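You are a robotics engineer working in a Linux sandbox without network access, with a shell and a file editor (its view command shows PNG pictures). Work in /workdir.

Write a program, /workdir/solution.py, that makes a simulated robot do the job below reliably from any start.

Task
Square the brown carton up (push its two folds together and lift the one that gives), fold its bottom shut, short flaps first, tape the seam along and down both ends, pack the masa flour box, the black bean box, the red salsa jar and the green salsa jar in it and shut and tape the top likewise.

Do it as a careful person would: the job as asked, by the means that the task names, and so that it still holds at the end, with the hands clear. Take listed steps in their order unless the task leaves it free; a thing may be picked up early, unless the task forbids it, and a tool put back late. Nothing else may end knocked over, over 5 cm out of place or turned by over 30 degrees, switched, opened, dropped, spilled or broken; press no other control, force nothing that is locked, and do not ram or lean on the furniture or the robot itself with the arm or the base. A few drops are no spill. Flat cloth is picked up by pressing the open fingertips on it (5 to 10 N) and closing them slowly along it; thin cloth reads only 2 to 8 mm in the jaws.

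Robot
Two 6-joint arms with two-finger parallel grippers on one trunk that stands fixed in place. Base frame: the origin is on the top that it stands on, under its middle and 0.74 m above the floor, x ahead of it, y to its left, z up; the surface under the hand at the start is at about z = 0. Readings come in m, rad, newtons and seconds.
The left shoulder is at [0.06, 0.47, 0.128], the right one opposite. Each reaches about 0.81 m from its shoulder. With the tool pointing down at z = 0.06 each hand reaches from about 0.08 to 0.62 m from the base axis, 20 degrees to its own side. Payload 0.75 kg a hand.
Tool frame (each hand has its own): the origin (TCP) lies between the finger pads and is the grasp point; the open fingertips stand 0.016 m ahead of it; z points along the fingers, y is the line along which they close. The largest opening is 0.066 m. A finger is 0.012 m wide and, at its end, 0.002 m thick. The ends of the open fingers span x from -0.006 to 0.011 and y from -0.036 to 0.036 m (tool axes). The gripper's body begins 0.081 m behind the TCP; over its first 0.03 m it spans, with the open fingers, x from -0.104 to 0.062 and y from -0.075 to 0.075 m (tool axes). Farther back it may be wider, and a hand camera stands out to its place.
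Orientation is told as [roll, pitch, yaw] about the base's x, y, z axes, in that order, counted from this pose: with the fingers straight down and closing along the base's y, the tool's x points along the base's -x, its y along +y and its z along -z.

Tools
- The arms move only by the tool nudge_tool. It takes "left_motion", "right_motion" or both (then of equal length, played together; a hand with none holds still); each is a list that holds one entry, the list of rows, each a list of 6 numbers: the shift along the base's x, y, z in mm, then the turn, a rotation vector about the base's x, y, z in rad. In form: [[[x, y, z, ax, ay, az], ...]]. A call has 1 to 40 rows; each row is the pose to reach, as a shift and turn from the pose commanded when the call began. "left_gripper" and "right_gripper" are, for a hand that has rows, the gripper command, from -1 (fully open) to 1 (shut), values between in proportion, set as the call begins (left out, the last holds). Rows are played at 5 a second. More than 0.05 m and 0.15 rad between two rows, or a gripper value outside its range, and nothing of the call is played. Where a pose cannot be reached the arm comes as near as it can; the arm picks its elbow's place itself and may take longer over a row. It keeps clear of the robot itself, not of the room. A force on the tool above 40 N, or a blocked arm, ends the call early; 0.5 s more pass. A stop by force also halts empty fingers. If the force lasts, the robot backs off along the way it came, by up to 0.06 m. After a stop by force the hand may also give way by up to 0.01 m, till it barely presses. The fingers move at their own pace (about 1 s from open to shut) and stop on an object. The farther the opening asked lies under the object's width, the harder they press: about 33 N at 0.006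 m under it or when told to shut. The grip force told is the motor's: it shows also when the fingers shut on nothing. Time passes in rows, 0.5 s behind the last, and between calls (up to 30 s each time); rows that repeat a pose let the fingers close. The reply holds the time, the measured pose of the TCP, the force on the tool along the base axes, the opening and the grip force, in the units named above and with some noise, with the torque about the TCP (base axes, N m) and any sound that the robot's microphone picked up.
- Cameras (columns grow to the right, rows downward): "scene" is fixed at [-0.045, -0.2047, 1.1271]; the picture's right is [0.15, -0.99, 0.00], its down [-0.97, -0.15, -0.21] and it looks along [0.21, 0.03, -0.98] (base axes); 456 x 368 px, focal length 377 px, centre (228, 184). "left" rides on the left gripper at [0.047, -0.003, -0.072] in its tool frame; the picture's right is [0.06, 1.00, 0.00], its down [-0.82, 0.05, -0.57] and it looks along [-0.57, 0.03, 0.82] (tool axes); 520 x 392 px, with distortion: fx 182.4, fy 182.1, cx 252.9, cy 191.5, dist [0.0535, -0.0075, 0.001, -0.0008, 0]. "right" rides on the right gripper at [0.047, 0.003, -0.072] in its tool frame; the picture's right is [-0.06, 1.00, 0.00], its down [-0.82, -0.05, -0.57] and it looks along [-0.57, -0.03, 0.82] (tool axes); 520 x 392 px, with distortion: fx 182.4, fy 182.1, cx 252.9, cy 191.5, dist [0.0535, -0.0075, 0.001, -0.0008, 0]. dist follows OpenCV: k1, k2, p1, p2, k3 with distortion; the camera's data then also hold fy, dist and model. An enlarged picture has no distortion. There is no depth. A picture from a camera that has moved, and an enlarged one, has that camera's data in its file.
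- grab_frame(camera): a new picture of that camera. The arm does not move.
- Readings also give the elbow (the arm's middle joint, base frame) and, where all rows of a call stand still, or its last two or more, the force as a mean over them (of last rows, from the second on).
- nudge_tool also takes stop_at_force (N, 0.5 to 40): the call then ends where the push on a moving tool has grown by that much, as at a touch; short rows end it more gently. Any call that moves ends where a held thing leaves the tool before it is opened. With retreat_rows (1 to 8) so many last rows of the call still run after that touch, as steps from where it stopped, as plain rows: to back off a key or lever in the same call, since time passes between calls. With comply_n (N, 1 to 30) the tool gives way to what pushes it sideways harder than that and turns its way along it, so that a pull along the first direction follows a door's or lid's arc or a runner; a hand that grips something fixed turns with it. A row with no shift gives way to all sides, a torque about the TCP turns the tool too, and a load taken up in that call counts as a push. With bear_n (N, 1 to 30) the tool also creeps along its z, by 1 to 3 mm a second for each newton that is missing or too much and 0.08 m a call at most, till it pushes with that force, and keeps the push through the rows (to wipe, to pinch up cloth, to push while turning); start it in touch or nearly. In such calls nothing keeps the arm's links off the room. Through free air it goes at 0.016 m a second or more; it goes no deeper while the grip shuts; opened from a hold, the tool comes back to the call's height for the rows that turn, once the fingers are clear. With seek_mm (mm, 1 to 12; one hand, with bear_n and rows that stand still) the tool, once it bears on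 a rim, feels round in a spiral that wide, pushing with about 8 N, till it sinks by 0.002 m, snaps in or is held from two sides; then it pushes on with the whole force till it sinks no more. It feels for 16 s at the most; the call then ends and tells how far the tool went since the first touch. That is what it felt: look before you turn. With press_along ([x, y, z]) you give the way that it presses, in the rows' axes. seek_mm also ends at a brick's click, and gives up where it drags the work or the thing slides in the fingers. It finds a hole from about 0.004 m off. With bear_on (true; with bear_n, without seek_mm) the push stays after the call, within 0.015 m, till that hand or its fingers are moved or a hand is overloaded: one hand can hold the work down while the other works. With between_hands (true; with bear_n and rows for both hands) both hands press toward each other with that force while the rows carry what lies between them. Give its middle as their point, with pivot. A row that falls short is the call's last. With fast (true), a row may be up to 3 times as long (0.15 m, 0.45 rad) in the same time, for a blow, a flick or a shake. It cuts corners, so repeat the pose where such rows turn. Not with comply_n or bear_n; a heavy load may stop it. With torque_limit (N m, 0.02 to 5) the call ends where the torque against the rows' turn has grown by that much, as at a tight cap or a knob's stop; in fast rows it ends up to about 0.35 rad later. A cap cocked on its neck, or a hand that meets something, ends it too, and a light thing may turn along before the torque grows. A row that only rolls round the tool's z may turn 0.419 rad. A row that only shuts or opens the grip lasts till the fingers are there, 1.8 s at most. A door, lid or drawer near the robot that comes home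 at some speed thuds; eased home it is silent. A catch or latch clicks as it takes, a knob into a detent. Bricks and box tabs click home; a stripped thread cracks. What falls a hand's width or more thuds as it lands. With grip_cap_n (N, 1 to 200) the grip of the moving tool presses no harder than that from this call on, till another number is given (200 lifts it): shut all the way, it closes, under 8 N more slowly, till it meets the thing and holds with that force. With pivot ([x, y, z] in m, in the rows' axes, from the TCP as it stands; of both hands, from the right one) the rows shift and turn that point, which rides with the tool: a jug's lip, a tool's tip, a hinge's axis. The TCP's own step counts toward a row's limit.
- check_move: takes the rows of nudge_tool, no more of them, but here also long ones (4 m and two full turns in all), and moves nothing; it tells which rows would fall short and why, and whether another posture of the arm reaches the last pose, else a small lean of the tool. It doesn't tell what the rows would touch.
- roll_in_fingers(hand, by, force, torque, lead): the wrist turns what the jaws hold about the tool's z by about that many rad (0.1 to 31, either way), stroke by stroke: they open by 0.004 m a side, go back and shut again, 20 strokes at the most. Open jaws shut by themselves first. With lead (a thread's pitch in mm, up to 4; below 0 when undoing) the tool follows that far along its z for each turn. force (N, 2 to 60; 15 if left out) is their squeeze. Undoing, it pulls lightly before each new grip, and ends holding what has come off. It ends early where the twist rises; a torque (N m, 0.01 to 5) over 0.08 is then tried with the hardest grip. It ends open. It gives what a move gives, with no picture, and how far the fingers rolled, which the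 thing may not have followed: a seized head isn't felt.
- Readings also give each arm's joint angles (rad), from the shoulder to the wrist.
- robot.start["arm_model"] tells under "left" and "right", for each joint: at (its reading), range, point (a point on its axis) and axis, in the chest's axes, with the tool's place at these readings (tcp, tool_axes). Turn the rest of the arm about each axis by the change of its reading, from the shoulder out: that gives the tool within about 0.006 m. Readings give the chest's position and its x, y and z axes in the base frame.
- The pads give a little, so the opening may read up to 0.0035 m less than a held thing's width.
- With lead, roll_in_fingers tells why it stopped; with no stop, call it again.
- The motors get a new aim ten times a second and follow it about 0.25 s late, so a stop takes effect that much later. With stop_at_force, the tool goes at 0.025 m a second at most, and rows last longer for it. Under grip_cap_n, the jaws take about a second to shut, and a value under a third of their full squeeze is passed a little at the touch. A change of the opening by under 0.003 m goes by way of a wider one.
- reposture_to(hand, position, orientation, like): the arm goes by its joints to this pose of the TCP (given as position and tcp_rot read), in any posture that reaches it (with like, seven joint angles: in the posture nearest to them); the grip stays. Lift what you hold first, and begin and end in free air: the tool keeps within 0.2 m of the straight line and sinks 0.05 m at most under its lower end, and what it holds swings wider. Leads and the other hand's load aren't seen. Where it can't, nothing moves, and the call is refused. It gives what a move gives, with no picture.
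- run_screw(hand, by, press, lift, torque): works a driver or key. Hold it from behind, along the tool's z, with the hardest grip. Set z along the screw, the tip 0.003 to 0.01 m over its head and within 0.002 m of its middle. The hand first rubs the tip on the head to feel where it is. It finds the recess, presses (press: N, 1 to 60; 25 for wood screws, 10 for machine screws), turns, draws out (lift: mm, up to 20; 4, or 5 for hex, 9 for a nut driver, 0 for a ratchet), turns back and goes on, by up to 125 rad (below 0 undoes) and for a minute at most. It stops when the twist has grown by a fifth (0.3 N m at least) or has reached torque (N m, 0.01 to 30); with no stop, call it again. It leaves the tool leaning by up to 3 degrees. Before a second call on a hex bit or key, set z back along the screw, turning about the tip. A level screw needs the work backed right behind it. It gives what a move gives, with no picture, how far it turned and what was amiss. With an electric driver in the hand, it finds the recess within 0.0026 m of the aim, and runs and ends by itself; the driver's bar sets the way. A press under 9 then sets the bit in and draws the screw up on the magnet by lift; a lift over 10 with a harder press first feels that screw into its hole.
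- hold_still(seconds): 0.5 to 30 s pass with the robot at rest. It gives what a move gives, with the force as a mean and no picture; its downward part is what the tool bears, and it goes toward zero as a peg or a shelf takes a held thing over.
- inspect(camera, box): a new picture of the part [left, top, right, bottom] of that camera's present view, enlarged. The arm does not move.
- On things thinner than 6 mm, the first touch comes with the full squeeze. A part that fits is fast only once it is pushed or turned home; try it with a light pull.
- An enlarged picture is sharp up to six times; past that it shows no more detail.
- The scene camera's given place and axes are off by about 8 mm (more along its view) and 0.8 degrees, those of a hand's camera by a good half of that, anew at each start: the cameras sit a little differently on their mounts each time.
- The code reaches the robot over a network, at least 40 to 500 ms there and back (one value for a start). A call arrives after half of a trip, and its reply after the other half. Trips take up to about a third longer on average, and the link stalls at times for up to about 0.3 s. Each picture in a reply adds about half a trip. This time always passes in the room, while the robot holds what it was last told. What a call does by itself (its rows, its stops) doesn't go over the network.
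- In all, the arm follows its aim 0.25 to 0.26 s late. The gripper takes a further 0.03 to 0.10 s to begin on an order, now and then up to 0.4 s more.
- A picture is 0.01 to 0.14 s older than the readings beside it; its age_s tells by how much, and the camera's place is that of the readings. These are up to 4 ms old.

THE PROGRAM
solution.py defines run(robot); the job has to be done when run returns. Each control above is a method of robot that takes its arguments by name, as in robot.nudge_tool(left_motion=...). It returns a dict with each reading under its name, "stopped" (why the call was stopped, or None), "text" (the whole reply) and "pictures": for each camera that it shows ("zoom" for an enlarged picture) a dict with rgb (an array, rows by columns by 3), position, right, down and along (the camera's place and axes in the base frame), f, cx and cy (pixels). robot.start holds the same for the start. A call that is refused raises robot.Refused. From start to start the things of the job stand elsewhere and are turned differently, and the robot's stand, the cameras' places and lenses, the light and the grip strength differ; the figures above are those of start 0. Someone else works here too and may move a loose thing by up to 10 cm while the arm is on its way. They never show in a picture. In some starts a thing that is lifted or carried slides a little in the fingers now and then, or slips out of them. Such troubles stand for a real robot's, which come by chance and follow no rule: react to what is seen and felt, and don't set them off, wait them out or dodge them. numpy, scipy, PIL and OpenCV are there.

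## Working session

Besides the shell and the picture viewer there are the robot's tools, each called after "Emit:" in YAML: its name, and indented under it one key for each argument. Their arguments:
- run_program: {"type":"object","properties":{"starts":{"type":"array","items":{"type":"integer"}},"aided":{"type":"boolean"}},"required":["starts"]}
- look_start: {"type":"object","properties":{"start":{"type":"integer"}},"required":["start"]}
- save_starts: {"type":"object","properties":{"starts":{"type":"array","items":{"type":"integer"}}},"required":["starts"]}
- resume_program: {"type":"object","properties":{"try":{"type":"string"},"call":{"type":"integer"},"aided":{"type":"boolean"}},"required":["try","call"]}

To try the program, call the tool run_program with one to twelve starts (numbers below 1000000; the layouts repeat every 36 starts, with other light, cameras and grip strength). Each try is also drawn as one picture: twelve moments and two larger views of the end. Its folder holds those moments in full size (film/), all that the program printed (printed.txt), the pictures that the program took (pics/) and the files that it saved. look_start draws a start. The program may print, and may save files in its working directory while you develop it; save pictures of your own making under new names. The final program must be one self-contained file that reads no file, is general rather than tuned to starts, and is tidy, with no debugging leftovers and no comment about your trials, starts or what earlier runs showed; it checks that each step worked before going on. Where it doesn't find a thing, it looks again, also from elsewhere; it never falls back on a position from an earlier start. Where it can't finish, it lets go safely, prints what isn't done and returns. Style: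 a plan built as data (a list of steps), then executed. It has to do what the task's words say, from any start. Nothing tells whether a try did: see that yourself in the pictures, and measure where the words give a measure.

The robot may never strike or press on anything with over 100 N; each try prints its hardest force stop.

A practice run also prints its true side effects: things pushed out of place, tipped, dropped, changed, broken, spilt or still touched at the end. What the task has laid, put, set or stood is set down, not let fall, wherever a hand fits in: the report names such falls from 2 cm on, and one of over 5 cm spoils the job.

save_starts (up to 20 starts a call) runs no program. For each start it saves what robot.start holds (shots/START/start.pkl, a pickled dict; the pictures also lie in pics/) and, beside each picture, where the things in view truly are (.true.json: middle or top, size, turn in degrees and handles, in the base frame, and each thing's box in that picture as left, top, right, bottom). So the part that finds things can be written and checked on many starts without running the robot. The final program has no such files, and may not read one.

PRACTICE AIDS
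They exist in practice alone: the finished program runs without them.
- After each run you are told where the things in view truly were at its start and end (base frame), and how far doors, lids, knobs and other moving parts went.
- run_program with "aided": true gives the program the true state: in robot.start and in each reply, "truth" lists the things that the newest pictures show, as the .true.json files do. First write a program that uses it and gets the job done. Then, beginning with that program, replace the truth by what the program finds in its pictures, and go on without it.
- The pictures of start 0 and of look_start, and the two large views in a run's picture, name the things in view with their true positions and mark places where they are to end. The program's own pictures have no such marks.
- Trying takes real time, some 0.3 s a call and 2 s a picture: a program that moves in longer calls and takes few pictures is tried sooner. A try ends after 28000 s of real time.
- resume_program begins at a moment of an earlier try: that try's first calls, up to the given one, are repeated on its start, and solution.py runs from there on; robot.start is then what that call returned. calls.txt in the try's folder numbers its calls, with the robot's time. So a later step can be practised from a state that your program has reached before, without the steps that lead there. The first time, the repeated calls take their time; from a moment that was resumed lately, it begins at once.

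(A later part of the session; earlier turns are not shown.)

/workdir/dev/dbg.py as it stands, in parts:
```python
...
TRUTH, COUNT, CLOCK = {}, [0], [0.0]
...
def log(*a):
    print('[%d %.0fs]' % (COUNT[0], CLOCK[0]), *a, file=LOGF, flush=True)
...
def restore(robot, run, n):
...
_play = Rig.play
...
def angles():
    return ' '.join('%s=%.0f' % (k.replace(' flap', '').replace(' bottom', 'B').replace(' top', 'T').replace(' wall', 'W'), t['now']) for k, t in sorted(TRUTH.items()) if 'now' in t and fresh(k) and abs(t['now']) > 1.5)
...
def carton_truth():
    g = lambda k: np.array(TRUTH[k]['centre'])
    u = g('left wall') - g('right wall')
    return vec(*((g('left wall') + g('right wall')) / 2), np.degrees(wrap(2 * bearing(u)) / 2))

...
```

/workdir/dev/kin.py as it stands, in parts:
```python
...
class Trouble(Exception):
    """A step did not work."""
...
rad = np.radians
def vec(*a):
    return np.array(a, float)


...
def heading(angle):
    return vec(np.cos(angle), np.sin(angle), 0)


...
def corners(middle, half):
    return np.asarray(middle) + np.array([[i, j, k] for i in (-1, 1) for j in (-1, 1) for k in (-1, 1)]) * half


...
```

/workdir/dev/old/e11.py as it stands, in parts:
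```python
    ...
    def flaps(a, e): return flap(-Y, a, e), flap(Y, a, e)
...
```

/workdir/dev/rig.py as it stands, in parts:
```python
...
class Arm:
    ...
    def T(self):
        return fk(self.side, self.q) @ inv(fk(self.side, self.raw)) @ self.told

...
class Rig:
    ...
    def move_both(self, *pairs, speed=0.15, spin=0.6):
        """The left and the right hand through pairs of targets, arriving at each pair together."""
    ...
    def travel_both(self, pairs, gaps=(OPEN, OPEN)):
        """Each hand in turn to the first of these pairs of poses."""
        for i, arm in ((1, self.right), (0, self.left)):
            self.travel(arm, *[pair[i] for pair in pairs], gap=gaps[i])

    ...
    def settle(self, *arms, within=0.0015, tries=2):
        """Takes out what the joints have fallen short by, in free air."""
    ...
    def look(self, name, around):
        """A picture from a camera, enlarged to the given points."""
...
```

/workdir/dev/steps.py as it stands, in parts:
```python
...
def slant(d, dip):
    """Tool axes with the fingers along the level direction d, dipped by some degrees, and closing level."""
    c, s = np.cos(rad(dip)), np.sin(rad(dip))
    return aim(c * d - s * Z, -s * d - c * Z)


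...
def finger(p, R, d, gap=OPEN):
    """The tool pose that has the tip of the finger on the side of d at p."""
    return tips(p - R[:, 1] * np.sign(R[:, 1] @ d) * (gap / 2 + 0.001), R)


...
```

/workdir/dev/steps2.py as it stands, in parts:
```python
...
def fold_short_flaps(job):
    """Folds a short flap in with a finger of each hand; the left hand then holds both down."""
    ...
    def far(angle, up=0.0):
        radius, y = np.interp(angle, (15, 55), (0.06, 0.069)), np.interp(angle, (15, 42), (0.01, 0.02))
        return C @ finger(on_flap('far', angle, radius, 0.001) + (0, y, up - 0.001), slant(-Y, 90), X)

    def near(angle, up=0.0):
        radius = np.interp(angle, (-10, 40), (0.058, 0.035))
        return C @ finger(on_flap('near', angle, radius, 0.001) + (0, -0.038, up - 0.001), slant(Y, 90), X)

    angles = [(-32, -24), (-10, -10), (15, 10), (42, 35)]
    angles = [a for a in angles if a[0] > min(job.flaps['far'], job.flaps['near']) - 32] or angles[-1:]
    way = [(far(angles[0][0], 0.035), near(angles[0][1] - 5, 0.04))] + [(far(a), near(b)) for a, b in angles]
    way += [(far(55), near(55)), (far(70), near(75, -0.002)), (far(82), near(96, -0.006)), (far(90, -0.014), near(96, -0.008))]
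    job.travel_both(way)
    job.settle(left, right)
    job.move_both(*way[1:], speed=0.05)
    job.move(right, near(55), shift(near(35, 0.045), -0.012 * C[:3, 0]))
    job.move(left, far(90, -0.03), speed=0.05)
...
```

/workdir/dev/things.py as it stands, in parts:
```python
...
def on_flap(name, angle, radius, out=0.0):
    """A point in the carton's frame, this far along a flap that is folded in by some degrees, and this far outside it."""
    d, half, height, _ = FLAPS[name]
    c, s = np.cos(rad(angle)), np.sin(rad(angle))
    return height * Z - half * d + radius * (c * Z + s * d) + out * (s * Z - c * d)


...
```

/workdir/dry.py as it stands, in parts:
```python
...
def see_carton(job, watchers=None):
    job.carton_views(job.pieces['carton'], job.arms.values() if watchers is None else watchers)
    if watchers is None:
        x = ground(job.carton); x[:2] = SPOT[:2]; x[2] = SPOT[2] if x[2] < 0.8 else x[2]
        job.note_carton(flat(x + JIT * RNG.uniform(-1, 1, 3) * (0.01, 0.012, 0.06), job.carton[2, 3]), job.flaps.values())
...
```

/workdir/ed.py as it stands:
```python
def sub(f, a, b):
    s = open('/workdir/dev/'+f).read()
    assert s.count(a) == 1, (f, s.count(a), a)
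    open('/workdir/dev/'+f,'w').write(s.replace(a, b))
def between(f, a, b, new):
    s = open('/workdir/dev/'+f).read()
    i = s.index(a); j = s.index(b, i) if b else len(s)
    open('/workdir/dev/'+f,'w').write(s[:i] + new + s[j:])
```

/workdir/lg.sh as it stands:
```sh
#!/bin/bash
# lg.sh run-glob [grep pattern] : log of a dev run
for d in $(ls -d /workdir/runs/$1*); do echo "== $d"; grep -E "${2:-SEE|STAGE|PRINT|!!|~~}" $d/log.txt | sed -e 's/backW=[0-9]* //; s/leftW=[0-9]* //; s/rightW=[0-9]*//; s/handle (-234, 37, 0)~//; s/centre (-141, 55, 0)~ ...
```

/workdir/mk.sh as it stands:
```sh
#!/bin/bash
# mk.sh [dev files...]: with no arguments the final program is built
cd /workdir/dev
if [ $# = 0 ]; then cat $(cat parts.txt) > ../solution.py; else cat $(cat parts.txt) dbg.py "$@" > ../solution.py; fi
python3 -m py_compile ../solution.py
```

```bash
cd /workdir && cat dev/dbg.py; awk -F'[][ ]' '$2>=412 && $2<=436' runs/069_start0/log.txt | cut -c1-200;  grep -E "fold_" runs/068_start0/log.txt | cut -c1-200
```

```text
import pickle, os, time, signal, traceback, glob
np.set_printoptions(precision=4, suppress=True, linewidth=170)


def watchdog(wall=2400, cpu=900):
    def bark(*a):
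        raise SystemExit('watchdog')
    signal.signal(signal.SIGALRM, bark); signal.alarm(wall)
    signal.signal(signal.SIGPROF, bark); signal.setitimer(signal.ITIMER_PROF, cpu)
watchdog()

TRUTH, COUNT, CLOCK = {}, [0], [0.0]
LOGF = open('log.txt', 'w')
def log(*a):
    print('[%d %.0fs]' % (COUNT[0], CLOCK[0]), *a, file=LOGF, flush=True)
_print = print
def print(*a, **k):
    _print(*a, **k)
    if 'file' not in k: log('PRINT', *a)
def mm(v): return np.round(np.asarray(v) * 1000, 1).tolist()

_call = Rig.call
def _logged(self, name, **args):
    COUNT[0] += 1
    r = _call(self, name, **args)
    CLOCK[0] = r.get('clock', CLOCK[0])
    for t in r.get('truth') or []:
        TRUTH[t['name'].replace('brown carton ', '')] = dict(t, n=COUNT[0])
    odd = [l for l in r.get('text', '').split('\n') if not l.startswith(('left_', 'right_', 'chest', 'clock')) and 'joints allow' not in l and 'stops so far' not in l]
    if name in ('nudge_tool', 'reposture_to'):
        who = [a for a in self.arms.values() if a.side + '_motion' in args or args.get('hand') == a.side]
        site = [f.name for f in traceback.extract_stack()[:-1] if f.name not in ('_logged', '_checked', 'play', 'wrapped', 'perform', 'run', '<module>')][-3:]
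        log('   ', '/'.join(site), *['%s %s err %s F %s gap %.1f' % (a.side[0].upper(), np.round(a.T[:3, 3], 3).tolist(), mm(a.T[:3, 3] - a.aimed[:3, 3]), a.force.tolist(), a.gap * 1000) for a in who], *(['!!', odd] if odd and name == 'nudge_tool' else []))
    return r
Rig.call = _logged

def flatten(o):
    if isinstance(o, Arm): return ('@arm', o.side)
    if type(o).__module__ == Rig.__module__ and hasattr(o, '__dict__') and not callable(o):
        return ('@obj', type(o).__name__, {k: flatten(v) for k, v in o.__dict__.items()})
    if isinstance(o, dict): return {k: flatten(v) for k, v in o.items()}
    if isinstance(o, list): return [flatten(v) for v in o]
    return o

def inflate(o, rig):
    if isinstance(o, tuple) and o and isinstance(o[0], str):
        if o[0] == '@arm': return rig.arms[o[1]]
        if o[0] == '@obj':
            x = globals()[o[1]].__new__(globals()[o[1]]); x.__dict__.update(inflate(o[2], rig)); return x
    if isinstance(o, dict): return {k: inflate(v, rig) for k, v in o.items()}
    if isinstance(o, list): return [inflate(v, rig) for v in o]
    return o

def save(rig, stage):
    d = dict(arms={s: a.__dict__ for s, a in rig.arms.items()}, n=COUNT[0], truth=TRUTH, stage=stage,
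             rig=flatten({k: v for k, v in rig.__dict__.items() if k not in ('robot', 'arms', 'left', 'right')}))
    pickle.dump(d, open('ck%d.pkl' % COUNT[0], 'wb'))

def restore(robot, run, n):
    d = pickle.load(open(glob.glob('/workdir/runs/%s*/ck%d.pkl' % (run, n))[0], 'rb'))
    rig = Job.__new__(Job); rig.robot = robot; rig.arms = {}
    for s in SIDES:
        rig.arms[s] = Arm.__new__(Arm); rig.arms[s].__dict__.update(d['arms'][s])
    rig.left, rig.right = rig.arms['left'], rig.arms['right']
    rig.__dict__.update(inflate(d['rig'], rig)); COUNT[0] = d['n']
    TRUTH.update(d['truth'])
    for o, ks in [(rig, 'gun_seen gun_zero')] + [(a, 'holds took') for a in rig.arms.values()]:
        for k in ks.split(): o.__dict__.setdefault(k, None)
    return rig, d['stage']

_play = Rig.play
def _checked(self, joints, gaps=None):
    for a, js in joints.items():
        sp = self.space(a)
        o = self.other(a)
        worst = np.full(len(sp.names) + 1, 9.0)
        for i, q in enumerate(js):
            if o in joints: sp.other = balls(o.side, joints[o][min(i, len(joints[o]) - 1)], o.load)
            g = sp.gaps(q)
            if os.environ.get('WHO') and g[(sp.names + ['arm']).index(os.environ['WHO'])] < -0.008 if os.environ.get('WHO') in sp.names + ['arm'] else False:
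                p, r = balls(a.side, q, a.load); k = os.environ['WHO']
                if k == 'arm':
                    d = np.linalg.norm(p[:, None] - sp.other[0], axis=2) - r[:, None] - sp.other[1]; _print(a.side, i, np.unravel_index(d.argmin(), d.shape), mm(d.min()))
                else:
                    T, size = self.boxes[k]; d = abs(at(inv(T), p)) - size[:3]; d = np.linalg.norm(d.clip(0), axis=1) + d.max(1).clip(None, 0) - r - size[3]; _print(a.side, i, d.argmin(), mm(d.min()), mm(p[d.argmin()]), mm(at(inv(T), p[d.argmin()])))
            worst = np.minimum(worst, g)
        bad = {n: round(w * 1000) for n, w in zip(sp.names + ['arm'], worst) if w < (0.004 if n != 'table' else -0.004) and n != 'carton'}
        jump = np.abs(np.diff([a.goal] + list(js), axis=0)).max()
        if jump > 0.45: bad['JUMP'] = round(jump, 2)
        names = [f.name for f in traceback.extract_stack()]
        if {'pick', 'carry'} & set(names): bad = {n: w for n, w in bad.items() if w > -10 and n != 'table' and w < 0}
        if 'square_up' in names: bad.pop('table', 0)
        if {'take_gun', 'put_gun_back'} & set(names): bad = {n: w for n, w in bad.items() if n not in ('gun', 'handle', 'table')}
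        if bad.get('arm', -99) > -10: del bad['arm']
        if bad: log('   ~~', '/'.join([f.name for f in traceback.extract_stack()[:-1] if f.name not in ('wrapped', 'perform', 'run', '<module>')][-3:]), a.side, bad)
    out = _play(self, joints, gaps)
    if TRACE & {f.name for f in traceback.extract_stack()}:
        heard = self.heard; self.look('scene', corners(vec(0.23, 0, 0.1), 0.2))
        log('TRACE', np.round(carton_truth() * (1000, 1000, 1000, 1), 1).tolist() if 'left wall' in TRUTH else '', angles())
    return out
TRACE = set()
Rig.play = _checked

def fresh(k): return TRUTH.get(k, {}).get('n', -99) > COUNT[0] - 4
def angles():
    return ' '.join('%s=%.0f' % (k.replace(' flap', '').replace(' bottom', 'B').replace(' top', 'T').replace(' wall', 'W'), t['now']) for k, t in sorted(TRUTH.items()) if 'now' in t and fresh(k) and abs(t['now']) > 1.5)
def gun_truth():
    g = TRUTH['red tape gun']; c = np.array(g['centre']); R = rz(np.radians(g['yaw']))
    return pose(vec(c[0], c[1], 0.03) + R @ vec(0.141, -0.055, 0), R)
def carton_truth():
    g = lambda k: np.array(TRUTH[k]['centre'])
    u = g('left wall') - g('right wall')
    return vec(*((g('left wall') + g('right wall')) / 2), np.degrees(wrap(2 * bearing(u)) / 2))

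_match = Sight.match
MATCH = []
def _m(self, pieces):
    v = _match(self, pieces); MATCH.append(round(float(v), 2)); return v
Sight.match = _m

def spy(name, say):
    inner = getattr(Job, name)
    def wrapped(job, *a, **k):
        del MATCH[:]; t0 = time.process_time(); out = 'raised'
        try:
            out = inner(job, *a, **k)
            return out
        finally:
            try: text = say(job, *a)
            except Exception as e: text = '(%s)' % type(e).__name__
            log('SEE', name, out, MATCH, 'cpu %.1f' % (time.process_time() - t0), text)
    setattr(Job, name, wrapped)
def good_text(job, names):
    out = []
    for n in names:
        x = ground(job.places[n]); t = TRUTH.get(n)
        out.append('%s %s' % (n[:5], np.round(x, 3).tolist()) + (' err %s %.1f' % (mm(x[:2] - t['centre'][:2]), 0 if n in JARS else np.degrees(wrap(2 * (x[2] - rad(t['yaw']))) / 2)) if t else ''))
    return '; '.join(out)
def gun_text(job, *a):
    G = job.places['gun']; s = str(np.round(ground(G), 3).tolist())
    if 'red tape gun' in TRUTH:
        E = inv(gun_truth()) @ G; s += ' err at grip %s %.1f' % (mm(at(E, GUN_GRIP[:3, 3]) - GUN_GRIP[:3, 3]), np.degrees(bearing(E[:, 0])))
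    return s
def carton_text(job, *a):
    x = ground(job.carton); s = '%s %.1f flaps %s' % (mm(x[:2]), np.degrees(x[2]), [round(v) for v in job.flaps.values()])
    if 'left wall' in TRUTH: s += ' TRUE %s %s' % (np.round(carton_truth() * (1000, 1000, 1000, 1), 1).tolist(), angles())
    return s
def blank_text(job, *a):
    s = str(np.round(job.blank, 3).tolist())
    if 'back wall' in TRUTH:
        w = TRUTH['back wall']; ax = -np.array(w['axis']); s += ' TRUE %s' % np.round(vec(*(np.array(w['centre']) + 0.075 * np.cross(Z, ax))[:2], bearing(ax)), 3).tolist()
    return s
def grip_text(job, *a):
    H = job.gun_grip; s = 'grip %s alpha %.1f' % (mm(H[:3, 3]), np.degrees(np.arctan2(-H[2, 2], H[0, 2]))) + ' twist %.1f' % np.degrees(job.gun_seen[3] - job.gun_zero[3])
    if fresh('red tape gun'):
        g = TRUTH['red tape gun']; T = inv(job.right.T @ inv(H))
        s += ' TRUE handle (-234, 37, 0)~%s centre (-141, 55, 0)~%s' % (mm(at(T, g['handles'][0])), mm(at(T, g['centre'])))
    return s
spy('find_goods', lambda job, *a: good_text(job, [n for n in GOODS if n in job.places]))
spy('see_good', lambda job, arm, n: good_text(job, [n]))
spy('see_packed', lambda job, n, foot: n + (' true off %s tilt %s' % (mm(TRUTH[n]['centre'] - foot - GOODS[n][1][2] / 2 * Z), TRUTH[n].get('tilt')) if n in TRUTH else ''))
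spy('find_gun', gun_text); spy('see_gun', gun_text); spy('see_gun_grip', grip_text)
spy('find_blank', blank_text); spy('still_there', blank_text)
spy('find_tube', lambda job, *a: '%s %s' % (np.round(job.tube, 3), angles()))
spy('see_carton', carton_text)
for _, steps in PLAN:
    for i, st in enumerate(steps):
        if st[0].__name__ == 'see_carton': steps[i] = (Job.see_carton,)

_perform = perform
def dev_run(robot, resume=None, until=None, attempts=2):
    global ATTEMPTS
    ATTEMPTS = attempts
    for t in robot.start.get('truth') or []:
        TRUTH[t['name'].replace('brown carton ', '')] = t
    job, first = restore(robot, *resume) if resume else (Job(robot), 0)
    for i, (what, steps) in list(enumerate(PLAN))[first:until]:
        save(job, i); log('STAGE', i, what, 'cpu %.0f' % time.process_time())
        if not _perform(job, what, steps):
            print('Not done:', what, COUNT[0]); return job
    save(job, i + 1); log('END'); _print('ok', COUNT[0], CLOCK[0])
    return job
[412 902s]     fold_short_flaps/travel_both/travel R [0.11, -0.068, 0.19] err [0.2, -0.3, 0.1] F [-0.5, -8.1, -2.7] gap 65.8
[413 904s]     fold_short_flaps/travel_both/travel L [0.227, 0.037, 0.2] err [0.6, 0.1, -0.0] F [-3.3, 9.5, -2.8] gap 65.9
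[414 908s]     dev_run/fold_short_flaps/move_both L [0.205, 0.026, 0.112] err [2.3, -1.0, 9.8] F [1.7, 2.8, 14.3] gap 65.9 R [0.124, -0.061, 0.109] err [0.0, 0.4, 3.9] F [-2.7, -0.3, 9.8] gap 66.2
[415 910s]     dev_run/fold_short_flaps/move R [0.101, -0.071, 0.192] err [0.9, -0.2, 0.6] F [1.0, -1.0, -4.1] gap 65.6
[416 911s]     dev_run/fold_short_flaps/move L [0.206, 0.026, 0.099] err [2.9, -1.1, 12.2] F [1.4, -2.1, 16.3] gap 65.6
[417 917s]     dev_run/fold_long_flaps/travel R [0.272, -0.123, 0.159] err [-1.4, 0.2, -0.3] F [0.9, 0.9, 3.4] gap 65.6
[417 917s]    ~~ dev_run/fold_long_flaps/move right {'arm': -12}
[418 922s]     dev_run/fold_long_flaps/move R [0.233, -0.022, 0.117] err [4.0, 3.7, 17.1] F [2.9, 3.9, 5.9] gap 65.6
[418 922s]    ~~ dev_run/fold_long_flaps/move left {'arm': -12}
[419 924s]     dev_run/fold_long_flaps/move L [0.193, 0.054, 0.213] err [1.6, 0.1, 1.0] F [0.7, -1.0, -3.2] gap 65.7
[420 926s]     dev_run/fold_long_flaps/travel L [0.108, 0.195, 0.2] err [-0.8, -1.1, 1.0] F [2.2, -5.3, 3.4] gap 65.7
[421 935s]     dev_run/fold_long_flaps/move R [0.208, -0.054, 0.101] err [-0.4, 7.5, 17.4] F [2.5, 7.9, 3.3] gap 65.7
[422 936s]     dev_run/fold_long_flaps/move R [0.208, -0.054, 0.097] err [-0.5, 7.6, 13.4] F [0.5, 4.3, 13.6] gap 65.7
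[423 938s]     dev_run/fold_long_flaps/move L [0.127, 0.149, 0.14] err [-0.6, -0.9, 1.0] F [0.4, -0.4, 2.9] gap 65.7
[424 945s]     dev_run/fold_long_flaps/move L [0.182, 0.018, 0.121] err [0.7, -1.8, 8.9] F [-2.3, 4.0, 13.9] gap 66.0
[425 947s]     dev_run/fold_long_flaps/move L [0.15, 0.094, 0.219] err [-0.1, -1.4, 1.5] F [2.8, -6.8, 2.3] gap 66.0
[426 950s]     dev_run/fold_long_flaps/move R [0.235, -0.11, 0.175] err [-0.4, -0.2, -0.0] F [4.1, 6.1, -1.1] gap 65.6
[427 952s]     carton_views/watch/travel L [0.158, 0.175, 0.314] err [-0.1, -0.1, 2.1] F [-1.0, -1.3, -3.8] gap 66.0
[428 955s]     carton_views/watch/travel R [0.158, -0.155, 0.315] err [-0.3, -0.6, 1.1] F [0.3, 0.1, -3.6] gap 65.6
[431 955s] SEE see_carton None [0.96] cpu 2.1 [206.4, 9.8] 22.8 flaps [88, 88, 56, 52] TRUE [205.5, 10.0, 52.0, 23.1] backB=90 backT=53 backW=93 frontB=90 frontT=46 leftB=90 leftT=89 leftW=87 rightB=9
[431 955s]    ~~ hold_seam/press_seam/travel left {'pole': -2}
[432 962s]     hold_seam/press_seam/travel L [0.149, -0.008, 0.193] err [0.5, 0.1, 0.6] F [-1.2, 9.5, -2.6] gap 66.0
[432 962s]    ~~ hold_seam/press_seam/move left {'pole': 2}
[433 965s]     hold_seam/press_seam/move L [0.149, -0.013, 0.119] err [0.5, -4.4, 17.4] F [-1.8, 5.4, 12.3] gap 64.9
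[434 966s]     carton_views/watch/travel R [0.157, -0.156, 0.311] err [-0.3, 0.6, 0.2] F [-0.3, -4.3, -3.9] gap 65.6
[436 966s] SEE see_carton None [0.94] cpu 1.0 [208.0, 10.8] 22.7 flaps [90, 90, 93, 93] TRUE [205.5, 10.0, 52.0, 23.1] backB=90 backT=90 backW=93 frontB=90 frontT=90 leftB=90 leftT=90 leftW=87 rightB=
[436 966s] STAGE 16 tape the top cpu 16
[187 396s]     fold_short_flaps/travel_both/travel R [0.125, -0.079, 0.28] err [1.7, 0.3, -0.2] F [-1.1, -9.9, -6.2] gap 65.9
[188 399s]     fold_short_flaps/travel_both/travel L [0.28, 0.04, 0.282] err [0.4, 0.3, 0.3] F [-7.7, 12.0, -8.4] gap 65.8
[189 400s]     dev_run/fold_short_flaps/settle R [0.124, -0.079, 0.28] err [0.2, -0.3, -0.1] F [1.2, -0.2, 2.5] gap 65.9
[190 404s]     dev_run/fold_short_flaps/move_both L [0.228, 0.026, 0.181] err [1.4, 0.6, 4.8] F [4.7, -9.6, 5.3] gap 65.8 R [0.152, -0.065, 0.183] err [-0.4, 0.3, 4.5] F [-1.9, -1.1, 6.4] gap 65.6
[191 406s]     dev_run/fold_short_flaps/move R [0.129, -0.078, 0.266] err [0.7, -0.7, 0.6] F [0.9, -0.9, -4.5] gap 65.9
[192 407s]     dev_run/fold_short_flaps/move L [0.228, 0.026, 0.169] err [1.7, 0.8, 9.1] F [3.0, -6.3, 8.1] gap 65.8
[193 415s]     dev_run/fold_long_flaps/travel R [0.302, -0.116, 0.239] err [0.2, -0.4, 1.5] F [6.3, 3.9, -1.0] gap 65.9
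[194 415s]    ~~ dev_run/fold_long_flaps/move right {'arm': -12}
[195 420s]     dev_run/fold_long_flaps/move R [0.259, -0.02, 0.191] err [3.2, 4.2, 18.6] F [3.5, 3.1, 12.3] gap 65.9
[196 420s]    ~~ dev_run/fold_long_flaps/move left {'arm': -12}
[197 422s]     dev_run/fold_long_flaps/move L [0.215, 0.054, 0.286] err [1.2, 1.0, 0.9] F [1.3, -0.6, -2.9] gap 66.1
[199 425s]     dev_run/fold_long_flaps/travel L [0.137, 0.166, 0.308] err [0.2, 0.4, 1.2] F [3.3, -4.7, 4.6] gap 66.1
[201 435s]     dev_run/fold_long_flaps/move R [0.237, -0.055, 0.175] err [-1.2, 5.9, 19.7] F [2.5, 8.2, 5.3] gap 65.9
[202 436s]     dev_run/fold_long_flaps/move R [0.237, -0.055, 0.171] err [-1.1, 5.9, 15.7] F [0.3, 2.5, 15.5] gap 65.9
[204 439s]     dev_run/fold_long_flaps/move L [0.159, 0.121, 0.25] err [0.8, 0.5, 3.5] F [0.9, -4.1, 2.9] gap 66.1
[206 444s]     dev_run/fold_long_flaps/move L [0.205, 0.016, 0.195] err [-1.1, -1.8, 9.6] F [-1.9, 0.6, 13.5] gap 66.0
[208 446s]     dev_run/fold_long_flaps/move L [0.181, 0.076, 0.283] err [1.9, 0.5, 1.1] F [3.6, -6.0, 3.1] gap 66.1
[210 450s]     dev_run/fold_long_flaps/move R [0.264, -0.108, 0.25] err [-0.8, 0.7, 1.1] F [-0.9, 0.6, -4.2] gap 65.9
```

```bash
cd /workdir && python3 - <<'E'
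from ed import *
sub('dbg.py', '''    out = _play(self, joints, gaps)
    if TRACE & {f.name for f in traceback.extract_stack()}:
        heard = self.heard; self.look('scene', corners(vec(0.23, 0, 0.1), 0.2))
        log('TRACE', np.round(carton_truth() * (1000, 1000, 1000, 1), 1).tolist() if 'left wall' in TRUTH else '', angles())
    return out
TRACE = set()''', '''    names = {f.name for f in traceback.extract_stack()}
    if not TRACE & names or 'travel' in names:
        return _play(self, joints, gaps)
    n, heard = max(len(j) for j in joints.values()), ''
    for i in range(0, n, SPLIT[0]):
        try:
            _play(self, {a: list(j[i:i + SPLIT[0]]) or [j[-1]] for a, j in joints.items()}, gaps)
        finally:
            heard += self.heard; self.look('scene', corners(vec(0.23, 0, 0.1), 0.2))
            log('TRACE', np.round(carton_truth() * (1000, 1000, 1000, 1), 1).tolist() if 'left wall' in TRUTH else '', angles())
    self.heard = heard
TRACE, SPLIT = set(), [999]''')
E
cat > dev/go.py <<'E'


def run(robot):
    TRACE.update({'fold_short_flaps'}); SPLIT[0] = 3
    job, _ = restore(robot, '069_start0', 383)
    job.see_carton()
    fold_short_flaps(job)
E
./mk.sh go.py; tail -3 runs/069_start0/calls.txt | cut -c1-150; grep -n "^383" runs/069_start0/calls.txt | cut -c1-150
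```

```text
494 1101.2 s inspect
495 1104.0 s nudge_tool
496 1108.0 s nudge_tool
383:383 838.6 s inspect
```

Emit:
resume_program:
  try: "069_start0"
  call: 383
  aided: true

```text
start 0: the program ran to its end; ended at 872 s after 29 calls; force stops 0; side effects: kit carton right top is still touched; picture: runs/070_start0/film.png
truly, at the start (base frame, m): masa flour box middle [0.235, 0.176, 0.038], turned 149.0 degrees; brown carton inside top [0.012, -0.191, 0.079], turned -89.0 degrees; black bean box middle [0.312, -0.132, 0.033], turned 86.0 degrees; red salsa jar middle [0.41, 0.084, 0.036], turned 130.0 degrees; green salsa jar middle [0.223, -0.033, 0.036], turned 179.0 degrees; red tape gun middle [0.328, -0.435, 0.029], turned -87.0 degrees; brown carton back top flap middle [0.147, -0.339, 0.011], turned to 0.0 degrees (shut 90.0, open 0.0); brown carton back wall middle [0.058, -0.34, 0.011], turned to 178.0 degrees (shut 90.0, open 0.0); brown carton front top flap middle [0.145, -0.189, 0.002], turned to 0.0 degrees (shut 90.0, open 0.0); brown carton left top flap middle [0.141, -0.159, 0.008], turned to 0.0 degrees (shut 90.0, open 0.0); brown carton back bottom flap middle [-0.031, -0.341, 0.011], turned to 0.0 degrees (shut 90.0, open 0.0); carton leaflet middle [0.603, -0.216, 0.133], turned -76.0 degrees; brown carton left wall middle [0.056, -0.16, 0.008], turned to 2.0 degrees (shut 90.0, open 0.0)
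truly, at the end (base frame, m): brown carton middle [0.182, 0.078, 0.052], turned 24.0 degrees; masa flour box middle [0.181, -0.028, 0.045], turned -156.0 degrees; black bean box middle [0.273, 0.016, 0.04], turned -155.0 degrees; red salsa jar middle [0.162, 0.025, 0.043], turned 101.0 degrees; green salsa jar middle [0.242, 0.062, 0.043], turned -178.0 degrees; brown carton right top flap middle [0.278, 0.037, 0.09], turned to 104.3 degrees (shut 90.0, open 0.0); brown carton left top flap middle [0.126, -0.032, 0.136], turned to 15.7 degrees (shut 90.0, open 0.0); brown carton right wall middle [0.311, 0.052, 0.052], turned to 89.8 degrees (shut 90.0, open 0.0); brown carton front top flap middle [0.172, 0.1, 0.132], turned to -39.5 degrees (shut 90.0, open 0.0); brown carton right bottom flap middle [0.276, 0.037, 0.005], turned to 89.7 degrees (shut 90.0, open 0.0); brown carton back wall middle [0.246, -0.062, 0.052], turned to 90.2 degrees (shut 90.0, open 0.0); brown carton front bottom flap middle [0.198, 0.043, 0.002], turned to 90.0 degrees (shut 90.0, open 0.0); brown carton back bottom flap middle [0.23, -0.027, 0.002], turned to 90.0 degrees (shut 90.0, open 0.0); brown carton back top flap middle [0.256, -0.085, 0.132], turned to -41.3 degrees (shut 90.0, open 0.0); brown carton left bottom flap middle [0.151, -0.02, 0.005], turned to 89.7 degrees (shut 90.0, open 0.0); brown carton left wall middle [0.117, -0.036, 0.052], turned to 89.8 degrees (shut 90.0, open 0.0)
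truly, parts that move: brown carton back top flap turns from 90 (shut) to 0 (open) degrees: 0 at the start, -83.1 to 1.5 on the way, -41.3 at the end; brown carton back wall turns from 90 (shut) to 0 (open) degrees: 178 at the start, 90.1 to 178 on the way, 90.2 at the end; brown carton front top flap turns from 90 (shut) to 0 (open) degrees: 0 at the start, -39.5 to 0 on the way, -39.5 at the end; brown carton left top flap turns from 90 (shut) to 0 (open) degrees: 0 at the start, -17.1 to 28.4 on the way, 15.7 at the end; brown carton back bottom flap turns from 90 (shut) to 0 (open) degrees: 0 at the start, 0 to 90.3 on the way, 90 at the end; brown carton left wall turns from 90 (shut) to 0 (open) degrees: 2 at the start, 2 to 89.9 on the way, 89.8 at the end; brown carton right bottom flap turns from 90 (shut) to 0 (open) degrees: 90 at the start, 89.7 to 90 on the way, 89.7 at the end; brown carton front bottom flap turns from 90 (shut) to 0 (open) degrees: 90.3 at the start, 90 to 90.3 on the way, 90 at the end
```

```bash
cd /workdir && ./lg.sh 070 "TRACE|move" 190 | sed -e 's/backB=90 //; s/frontB=90 //; s/leftB=90 //; s/rightB=90 //; s/fold_short_flaps\///; s/gap [0-9.]*//g'
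```

```text
== /workdir/runs/070_start0
[391 850s] _run_code/move_both L [0.332,0.062,0.175] err [1.2,-0.6,0.4] F [6.6,-11.7,3.2]  R [0.1,-0.079,0.187] err [-0.5,0.1,9.2] F [-2.3,-2.5,16.5] 
[392 850s] TRACE [234.5,15.5,52.0,22.8] backT=-41 frontT=-40 leftT=-17 rightT=-19 
[393 852s] _run_code/move_both L [0.319,0.057,0.172] err [1.2,-0.0,0.5] F [1.0,-1.0,-3.2]  R [0.112,-0.074,0.189] err [2.4,1.6,17.8] F [-2.1,-13.0,15.0] 
[394 852s] TRACE [234.5,15.5,52.0,22.8] backT=-41 frontT=-40 leftT=-17 rightT=-15 
[395 855s] _run_code/move_both L [0.303,0.05,0.176] err [7.3,2.2,2.2] F [7.5,-8.0,2.3]  R [0.134,-0.064,0.187] err [9.5,4.6,20.6] F [1.2,-5.8,16.5] 
[396 855s] TRACE [234.5,15.5,52.0,22.8] backT=-41 frontT=-40 leftT=13 
[397 857s] _run_code/move_both L [0.281,0.045,0.173] err [8.6,2.0,3.1] F [8.1,-10.0,3.5]  R [0.152,-0.057,0.18] err [15.4,6.6,24.4] F [6.3,6.9,23.8] 
[398 857s] TRACE [234.0,16.0,52.0,23.2] backT=-41 frontT=-40 leftT=28 rightT=19 
[399 859s] _run_code/move_both L [0.26,0.042,0.166] err [8.5,2.5,5.0] F [6.5,-8.8,5.1]  R [0.15,-0.06,0.142] err [3.7,-0.3,0.4] F [0.0,1.2,3.8] 
[400 859s] TRACE [214.0,8.0,52.0,24.4] backT=-41 frontT=-40 leftT=16 rightT=20 
[401 861s] _run_code/move_both L [0.248,0.037,0.145] err [10.3,3.1,5.2] F [3.6,-0.8,7.7]  R [0.155,-0.056,0.124] err [-0.0,0.1,0.7] F [-1.5,1.9,2.9] 
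[402 861s] TRACE [214.0,8.0,52.0,24.4] backT=-41 frontT=-40 leftT=16 rightT=46 
[403 864s] _run_code/move_both L [0.237,0.033,0.123] err [2.7,-0.0,5.0] F [0.5,-0.8,7.3]  R [0.156,-0.056,0.107] err [-0.0,-0.1,0.5] F [-0.1,0.9,2.9] 
[404 864s] TRACE [214.0,8.0,52.0,24.4] backT=-41 frontT=-40 leftT=16 rightT=80 
[405 866s] _run_code/move_both L [0.236,0.032,0.108] err [2.3,0.0,5.5] F [1.4,2.4,8.5]  R [0.156,-0.056,0.104] err [0.3,-0.5,-1.0] F [-1.5,-1.3,1.3] 
[406 866s] TRACE [214.0,8.0,52.0,24.4] backT=-41 frontT=-40 leftT=16 rightT=100 
[407 868s] _run_code/move R [0.142,-0.062,0.164] err [1.3,0.1,0.2] F [1.7,-0.9,-3.6] 
[408 868s] TRACE [214.0,8.0,52.0,24.4] backT=-41 frontT=-40 leftT=16 rightT=102 
[409 870s] _run_code/move R [0.131,-0.067,0.192] err [-0.2,-0.7,0.5] F [1.4,-0.2,-3.9] 
[410 870s] TRACE [214.0,8.0,52.0,24.4] backT=-41 frontT=-40 leftT=16 rightT=103 
[411 872s] _run_code/move L [0.237,0.032,0.105] err [2.9,-0.1,18.1] F [-1.8,2.8,23.5] 
[412 872s] TRACE [214.0,8.0,52.0,24.4] backT=-41 frontT=-40 leftT=16 rightT=104 
```

```bash
cd /workdir; grep -l -i "someone\|slid\|slip" runs/*/printed.txt runs/*/calls.txt 2>/dev/null | head; cat dev/space.py; cat dry.py
```

```text
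runs/060_start9/printed.txt


# ---- Keeping clear ----

# Balls that cover the hand (tool axes: x, y, z, radius), and boxes round the fixtures (middle; half sizes and rounding).
HULL = np.array([(3, 34, 11, 8), (3, -34, 11, 8), (3, 0, 11, 8), (0, 39, -12, 17), (0, -39, -12, 17), (-2, 40, -45, 28),
                 (-2, -40, -45, 28), (0, 56, -85, 27), (0, -56, -85, 27), (0, 0, -85, 27), (45, 0, -81, 22),
                 (-88, 0, -117, 32), (-50, 0, -115, 22), (-9, 0, -125, 35), (0, 0, -165, 36), (0, 0, -200, 42)]) / 1000
FIXTURES = {'table': (pose((0, 0, -0.5)), vec(2, 2, 0.5, 0)), 'wall': (pose((1.18, 0, 0)), vec(0.5, 2, 2, 0)),
            'pole': (pose((0, 0, 0.6)), vec(0, 0, 0.6, 0.018)), 'pole foot': (pose((0, 0, 0)), vec(0, 0, 0.02, 0.047)),
            'left base': (pose((0.03, 0.47, 0)), vec(0.03, 0, 0.05, 0.08)),
            'right base': (pose((0.03, -0.47, 0)), vec(0.03, 0, 0.05, 0.08))}


def balls(side, q, load=None):
    """Balls that cover the forearm, the hand and what it holds."""
    T, points, _ = chain(side, q)
    hull = HULL if load is None else np.vstack([HULL, load])
    forearm = np.linspace(points[2], points[3], 6)[:-1]
    return np.vstack([at(T, hull[:, :3]), forearm]), np.r_[hull[:, 3], [0.042] * 5]


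class Space:
    """The room round one arm: boxes, and the other arm as it stands."""

    def __init__(self, side, boxes, other, load=None):
        self.side, self.other, self.load, self.names = side, other, load, list(boxes)
        self.frames = np.array([inv(T) for T, _ in boxes.values()])
        self.sizes = np.array([size for _, size in boxes.values()])

    def gaps(self, q):
        """The arm's distance from each box and, last, from the other arm."""
        p, r = balls(self.side, q, self.load)
        d = abs(p @ self.frames[:, :3, :3].transpose(0, 2, 1) + self.frames[:, None, :3, 3]) - self.sizes[:, None, :3]
        boxes = np.linalg.norm(d.clip(0), axis=2) + d.max(2).clip(None, 0) - r
        arms = np.linalg.norm(p[:, None] - self.other[0], axis=2) - r[:, None] - self.other[1]
        return np.r_[boxes.min(1) - self.sizes[:, 3], arms.min()]

    def route(self, start, goal, room=0.02):
        """Corners of a free way through joint space; near its ends it may be as tight as they are."""
        ends = [(q, self.gaps(q) - 0.002) for q in (start, goal)]

        def free(a, b):
            n = int(np.abs(b - a).max() / 0.04) + 2
            for t in (np.arange(n) * 0.618 + 0.5) % 1:
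                q = a + (b - a) * t
                need = np.min([g + 0.03 * np.abs(q - e).max() for e, g in ends], 0).clip(None, room)
                if (self.gaps(q) < need).any():
                    return False
            return True

        if free(start, goal):
            return [goal]
        chance = np.random.default_rng(0)
        trees, best = [[[start]], [[goal]]], None
        for i in range(600):
            spread = 0.15 + i / 600
            q = start + (goal - start) * chance.uniform(size=6) + chance.normal(size=6) * spread - vec(0, 0.2, 0.1, 0, 0, 0)
            if margin(q) < 0.1:
                continue
            ways = []
            for tree in trees:
                near = sorted(tree, key=lambda way: length(way + [q]) + length([way[-1], q]))[:2]
                way = next((way + [q] for way in near if free(way[-1], q)), None)
                if way:
                    tree.append(way)
                    ways.append(way)
            if len(ways) == 2:
                best = min(filter(None, (best, ways[0] + ways[1][-2::-1])), key=length)
            if best and i > 40:
                return best[1:]
        raise Trouble('the %s arm finds no free way' % self.side)


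def length(way):
    return np.linalg.norm(np.diff(way, axis=0) * vec(1.5, 1.5, 1.5, 1, 1, 0.6), axis=1).sum()
#!/usr/bin/env python3
"""dry.py [layouts...]: kinematic dry run with ideal motion and true perception; reports reach and clearance."""
import sys, os, pickle, numpy as np, json, glob, traceback, collections, re
os.makedirs('/workdir/tmp/dry', exist_ok=True); os.chdir('/workdir/tmp/dry')
src = ''.join(open('/workdir/dev/' + f).read() for f in open('/workdir/dev/parts.txt').read().split() + ['dbg.py'])
src = src.replace("raise Trouble('the short flaps are not shut')", 'pass')
open('/workdir/tmp/dry_src', 'w').write(src)
exec(compile(src, '/workdir/tmp/dry_src', 'exec'))
def start_truth(i):
    out = {}
    for f in glob.glob(f'/workdir/shots/{i}/pics/*.true.json'):
        for t in json.load(open(f))['things']: out[t['name'].replace('brown carton ', '')] = t
    return out
EV, SEEN = [], {}
def log(*a):
    if '~~' in a[0] or a[0] == 'PRINT': EV.append((STAGE[0],) + a)
STAGE = [0]
def call(self, name, **args):
    COUNT[0] += 1
    for a in self.arms.values():
        a.raw = a.goal - a.offset; a.told = fk(a.side, a.raw)
    CLOCK[0] += 0.9 + 0.2 * len((args.get('left_motion') or args.get('right_motion') or [[0] * 5])[0])
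    return {'text': 'rip snap', 'stopped': None}
Rig.call = call
Rig.look = lambda *a: None
Arm.pressing = lambda self, T, *a: T
check_held = check_gun = lambda *a: None
JIT = float(os.environ.get('JIT', 0))
def find_goods(job, views):
    for n in GOODS:
        if n not in job.places: job.note_good(n, vec(*T0[n]['centre'][:2], rad(T0[n]['yaw'])))
    return True
def find_gun(job, views):
    g = T0['red tape gun']; R = rz(rad(g['yaw']))
    job.note_gun(pose(vec(*g['centre'][:2], 0.03) + R @ vec(0.141, -0.055, 0), R)); return True
def find_blank(job, views):
    if job.blank is None:
        k = [k for k in ('back wall', 'back top flap', 'back bottom flap') if k in T0][0]; w = T0[k]
        ax = -np.array(w['axis']) if k == 'back wall' else np.cross(w['axis'], Z) * (1 if 'top' in k else -1)
        x = vec(*(np.array(w['centre']) + 0.075 * np.cross(Z, ax) + ax * {'back wall': 0, 'back top flap': -0.089}.get(k, 0.089))[:2], bearing(ax))
    else: x = job.blank + JIT * RNG.uniform(-1, 1, 3) * (0.01, 0.015, 0.1)
    job.blank = x; job.note('carton', flat(x), blank_shape(x), flat(x), (0.126, 0.181, 0.011, 0)); return True
def find_tube(job, views, guess):
    job.note_tube(guess + (JIT * RNG.uniform(-1, 1, 4) * (0.015, 0.03, 0.1, 0) if guess is job.tube else 0)); return True
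def see_carton(job, watchers=None):
    job.carton_views(job.pieces['carton'], job.arms.values() if watchers is None else watchers)
    if watchers is None:
        x = ground(job.carton); x[:2] = SPOT[:2]; x[2] = SPOT[2] if x[2] < 0.8 else x[2]
        job.note_carton(flat(x + JIT * RNG.uniform(-1, 1, 3) * (0.01, 0.012, 0.06), job.carton[2, 3]), job.flaps.values())
def see_packed(job, n, foot): job.packed.append(n); return True
Job.find_goods, Job.find_gun, Job.find_blank, Job.find_tube, Job.see_carton, Job.see_packed = find_goods, find_gun, find_blank, find_tube, see_carton, see_packed
Job.still_there = Job.see_good = Job.see_gun = lambda *a: True
def sgg(job, known=None):
    job.gun_grip = gun_grip_at(JIT * RNG.uniform(-1, 1, 4) * (0.005, 0.003, 0.04, 0.02)); job.right.load = np.c_[at(inv(job.gun_grip), GUN_BALLS[:, :3]), GUN_BALLS[:, 3]]
Job.see_gun_grip = sgg
if 'SPOT' in os.environ: SPOT[:] = eval(os.environ['SPOT']); SPOT[2] = rad(SPOT[2])
def leaflet(job):
    t = T0['carton leaflet']; n = rz(rad(t['yaw'])) @ vec(0, -np.cos(0.6), np.sin(0.6))
    sheet = sheet_pose(np.array(t['centre']), n) @ pose((0, 0, 0.03))
    job.boxes['leaflet'] = (sheet, vec(0.215, 0.16, 0.03, 0))
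def locate_sheet(*a): return None
class Stop(Exception): pass
def adjust(*a): raise Stop
class Robot:
    class Refused(Exception): pass
for i in [int(a) for a in sys.argv[1:]] or range(18):
    T0 = start_truth(i); RNG = np.random.default_rng(i + int(os.environ.get('SEED', 0)))
    robot = Robot(); robot.start = pickle.load(open('/workdir/shots/%d/start.pkl' % i, 'rb'))
    job = Job(robot); del EV[:]; COUNT[0] = CLOCK[0] = 0; times = []
    for k, (what, steps) in enumerate(PLAN):
        STAGE[0] = k; times.append(round(CLOCK[0]))
        try:
            for step, *args in steps:
                (Job.see_carton if step.__name__ == 'wrapped' else step)(job, *args)
        except Stop: leaflet(job)
        except Trouble as e:
            EV.append((k, 'TROUBLE', str(e), [(f.name, f.line[:60]) for f in traceback.extract_tb(e.__traceback__)[1:3]])); break
    worst = {}
    for e in EV:
        if '~~' in e[1]:
            for n, w in e[4].items():
                if n in GOODS and e[2].split('/')[-2] in ('pick', 'carry') or n == 'table' and w > -30 and e[0] < 4 or n in ('gun', 'handle') and ('take_gun' in e[2] or 'put_gun' in e[2]): continue
                key = (e[0], e[2].split('/')[-2] + '/' + e[2].split('/')[-1][:4], e[3][0], n); worst[key] = (max if n == 'JUMP' else min)(worst.get(key, w), w)
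    print(i, 'calls', COUNT[0], 'time', round(CLOCK[0]), ' '.join('%d:%s:%s:%s=%s' % (*k, v) for k, v in worst.items() if SEEN.get(k) != v), *[e for e in EV if e[1] == 'TROUBLE'])
    SEEN.update(worst)
print(times)
```

```bash
cd /workdir && cat runs/060_start9/printed.txt | cut -c1-200; python3 - <<'E'
from ed import *
sub('steps2.py', '''        radius = np.interp(angle, (-10, 40), (0.058, 0.035))
        return C @ finger(on_flap('near', angle, radius, 0.001) + (0, -0.038, up - 0.001), slant(Y, 90), X)

    angles = [(-32, -24), (-10, -10), (15, 10), (42, 35)]
    angles = [a for a in angles if a[0] > min(job.flaps['far'], job.flaps['near']) - 32] or angles[-1:]
    way = [(far(angles[0][0], 0.035), near(angles[0][1] - 5, 0.04))] + [(far(a), near(b)) for a, b in angles]
    way += [(far(55), near(55)), (far(70), near(75, -0.002)), (far(82), near(96, -0.006)), (far(90, -0.014), near(96, -0.008))]
    job.travel_both(way)
    job.settle(left, right)
    job.move_both(*way[1:], speed=0.05)
''', '''        radius, spin = np.interp(angle, (-10, 40), (0.058, 0.035)), np.interp(angle, (-40, 10), (-22, 0))
        return C @ finger(on_flap('near', angle, radius, 0.001) + (0, -0.038, up - 0.001), slant(heading(rad(90 + spin)), 90), X)

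    angles = [(-42, -45), (-25, -27), (-10, -10), (15, 10), (42, 35)]
    angles = [a for a in angles if a[0] > min(job.flaps['far'], job.flaps['near']) - 36] or angles[-1:]
    way = [(far(angles[0][0], 0.04), near(angles[0][1] - 5, 0.05))] + [(far(a), near(b)) for a, b in angles]
    way += [(far(55), near(55)), (far(70), near(75, -0.002)), (far(82), near(96, -0.006)), (far(90, -0.014), near(96, -0.008))]
    job.travel_both(way)
    job.settle(left, right)
    job.move_both(way[1], speed=0.05)
    if max(arm.T[2, 3] - T[2, 3] for arm, T in zip((left, right), way[1])) > 0.008:
        raise Trouble('a finger came down on a short flap')
    job.move_both(*way[2:], speed=0.05)
''')
E
JIT=1 ./dry.py 0 1 2 | cut -c1-400; ./mk.sh go.py
```

```text
Could not square the carton up: the flat carton did not slide into place.
Could not square the carton up: the flat carton did not slide into place.
Not done: square the carton up 184
0 calls 326 time 868 5:crease_short_flaps/move:r:JUMP=0.48 6:fold_long_flaps/move:r:arm=-12 6:fold_long_flaps/move:l:arm=-12 15:fold_long_flaps/move:r:arm=-12 15:fold_long_flaps/move:l:arm=-12 16:guide/move:r:pole=4
1 calls 331 time 879 10:spread/move:r:pole=3
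2 calls 342 time 906 10:spread/move:r:pole=-1
[0, 60, 71, 172, 260, 290, 335, 412, 504, 518, 554, 614, 643, 671, 698, 724, 793, 885, 899]
```

Emit:
resume_program:
  try: "069_start0"
  call: 383
  aided: true

```text
start 0: the program ran to its end; ended at 878 s after 35 calls; force stops 0; side effects: kit carton right top is still touched; kit carton left top is still touched; picture: runs/071_start0/film.png
truly, at the start (base frame, m): masa flour box middle [0.235, 0.176, 0.038], turned 149.0 degrees; brown carton inside top [0.012, -0.191, 0.079], turned -89.0 degrees; black bean box middle [0.312, -0.132, 0.033], turned 86.0 degrees; red salsa jar middle [0.41, 0.084, 0.036], turned 130.0 degrees; green salsa jar middle [0.223, -0.033, 0.036], turned 179.0 degrees; red tape gun middle [0.328, -0.435, 0.029], turned -87.0 degrees; brown carton back top flap middle [0.147, -0.339, 0.011], turned to 0.0 degrees (shut 90.0, open 0.0); brown carton back wall middle [0.058, -0.34, 0.011], turned to 178.0 degrees (shut 90.0, open 0.0); brown carton front top flap middle [0.145, -0.189, 0.002], turned to 0.0 degrees (shut 90.0, open 0.0); brown carton left top flap middle [0.141, -0.159, 0.008], turned to 0.0 degrees (shut 90.0, open 0.0); brown carton back bottom flap middle [-0.031, -0.341, 0.011], turned to 0.0 degrees (shut 90.0, open 0.0); carton leaflet middle [0.603, -0.216, 0.133], turned -76.0 degrees; brown carton left wall middle [0.056, -0.16, 0.008], turned to 2.0 degrees (shut 90.0, open 0.0)
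truly, at the end (base frame, m): brown carton middle [0.202, 0.085, 0.052], turned 24.0 degrees; masa flour box middle [0.201, -0.022, 0.045], turned -156.0 degrees; brown carton inside top [0.233, 0.015, 0.008], turned 24.0 degrees; black bean box middle [0.292, 0.022, 0.04], turned -155.0 degrees; red salsa jar middle [0.181, 0.032, 0.043], turned 101.0 degrees; green salsa jar middle [0.261, 0.068, 0.043], turned -178.0 degrees; brown carton right top flap middle [0.297, 0.044, 0.09], turned to 104.2 degrees (shut 90.0, open 0.0); brown carton left top flap middle [0.17, -0.013, 0.103], turned to 84.1 degrees (shut 90.0, open 0.0); brown carton front top flap middle [0.192, 0.107, 0.132], turned to -39.5 degrees (shut 90.0, open 0.0); brown carton front bottom flap middle [0.217, 0.05, 0.002], turned to 90.0 degrees (shut 90.0, open 0.0); brown carton back wall middle [0.265, -0.055, 0.052], turned to 90.1 degrees (shut 90.0, open 0.0); brown carton right wall middle [0.331, 0.059, 0.052], turned to 89.9 degrees (shut 90.0, open 0.0); brown carton right bottom flap middle [0.296, 0.043, 0.005], turned to 89.7 degrees (shut 90.0, open 0.0); brown carton back bottom flap middle [0.249, -0.02, 0.002], turned to 90.0 degrees (shut 90.0, open 0.0); brown carton back top flap middle [0.275, -0.078, 0.132], turned to -41.3 degrees (shut 90.0, open 0.0); brown carton left bottom flap middle [0.171, -0.013, 0.005], turned to 89.7 degrees (shut 90.0, open 0.0)
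truly, parts that move: brown carton back top flap turns from 90 (shut) to 0 (open) degrees: 0 at the start, -41.3 to 0 on the way, -41.3 at the end; brown carton back wall turns from 90 (shut) to 0 (open) degrees: 178 at the start, 90.1 to 178 on the way, 90.1 at the end; brown carton front top flap turns from 90 (shut) to 0 (open) degrees: 0 at the start, -39.5 to 0 on the way, -39.5 at the end; brown carton left top flap turns from 90 (shut) to 0 (open) degrees: 0 at the start, -17.1 to 101.9 on the way, 84.1 at the end; brown carton back bottom flap turns from 90 (shut) to 0 (open) degrees: 0 at the start, 0 to 90.1 on the way, 90 at the end; brown carton left wall turns from 90 (shut) to 0 (open) degrees: 2 at the start, 2 to 89.9 on the way, 89.9 at the end; brown carton right top flap turns from 90 (shut) to 0 (open) degrees: -18.7 at the start, -18.7 to 104.2 on the way, 104.2 at the end; brown carton right wall turns from 90 (shut) to 0 (open) degrees: 89.9 at the start, 89.9 to 89.9 on the way, 89.9 at the end
```

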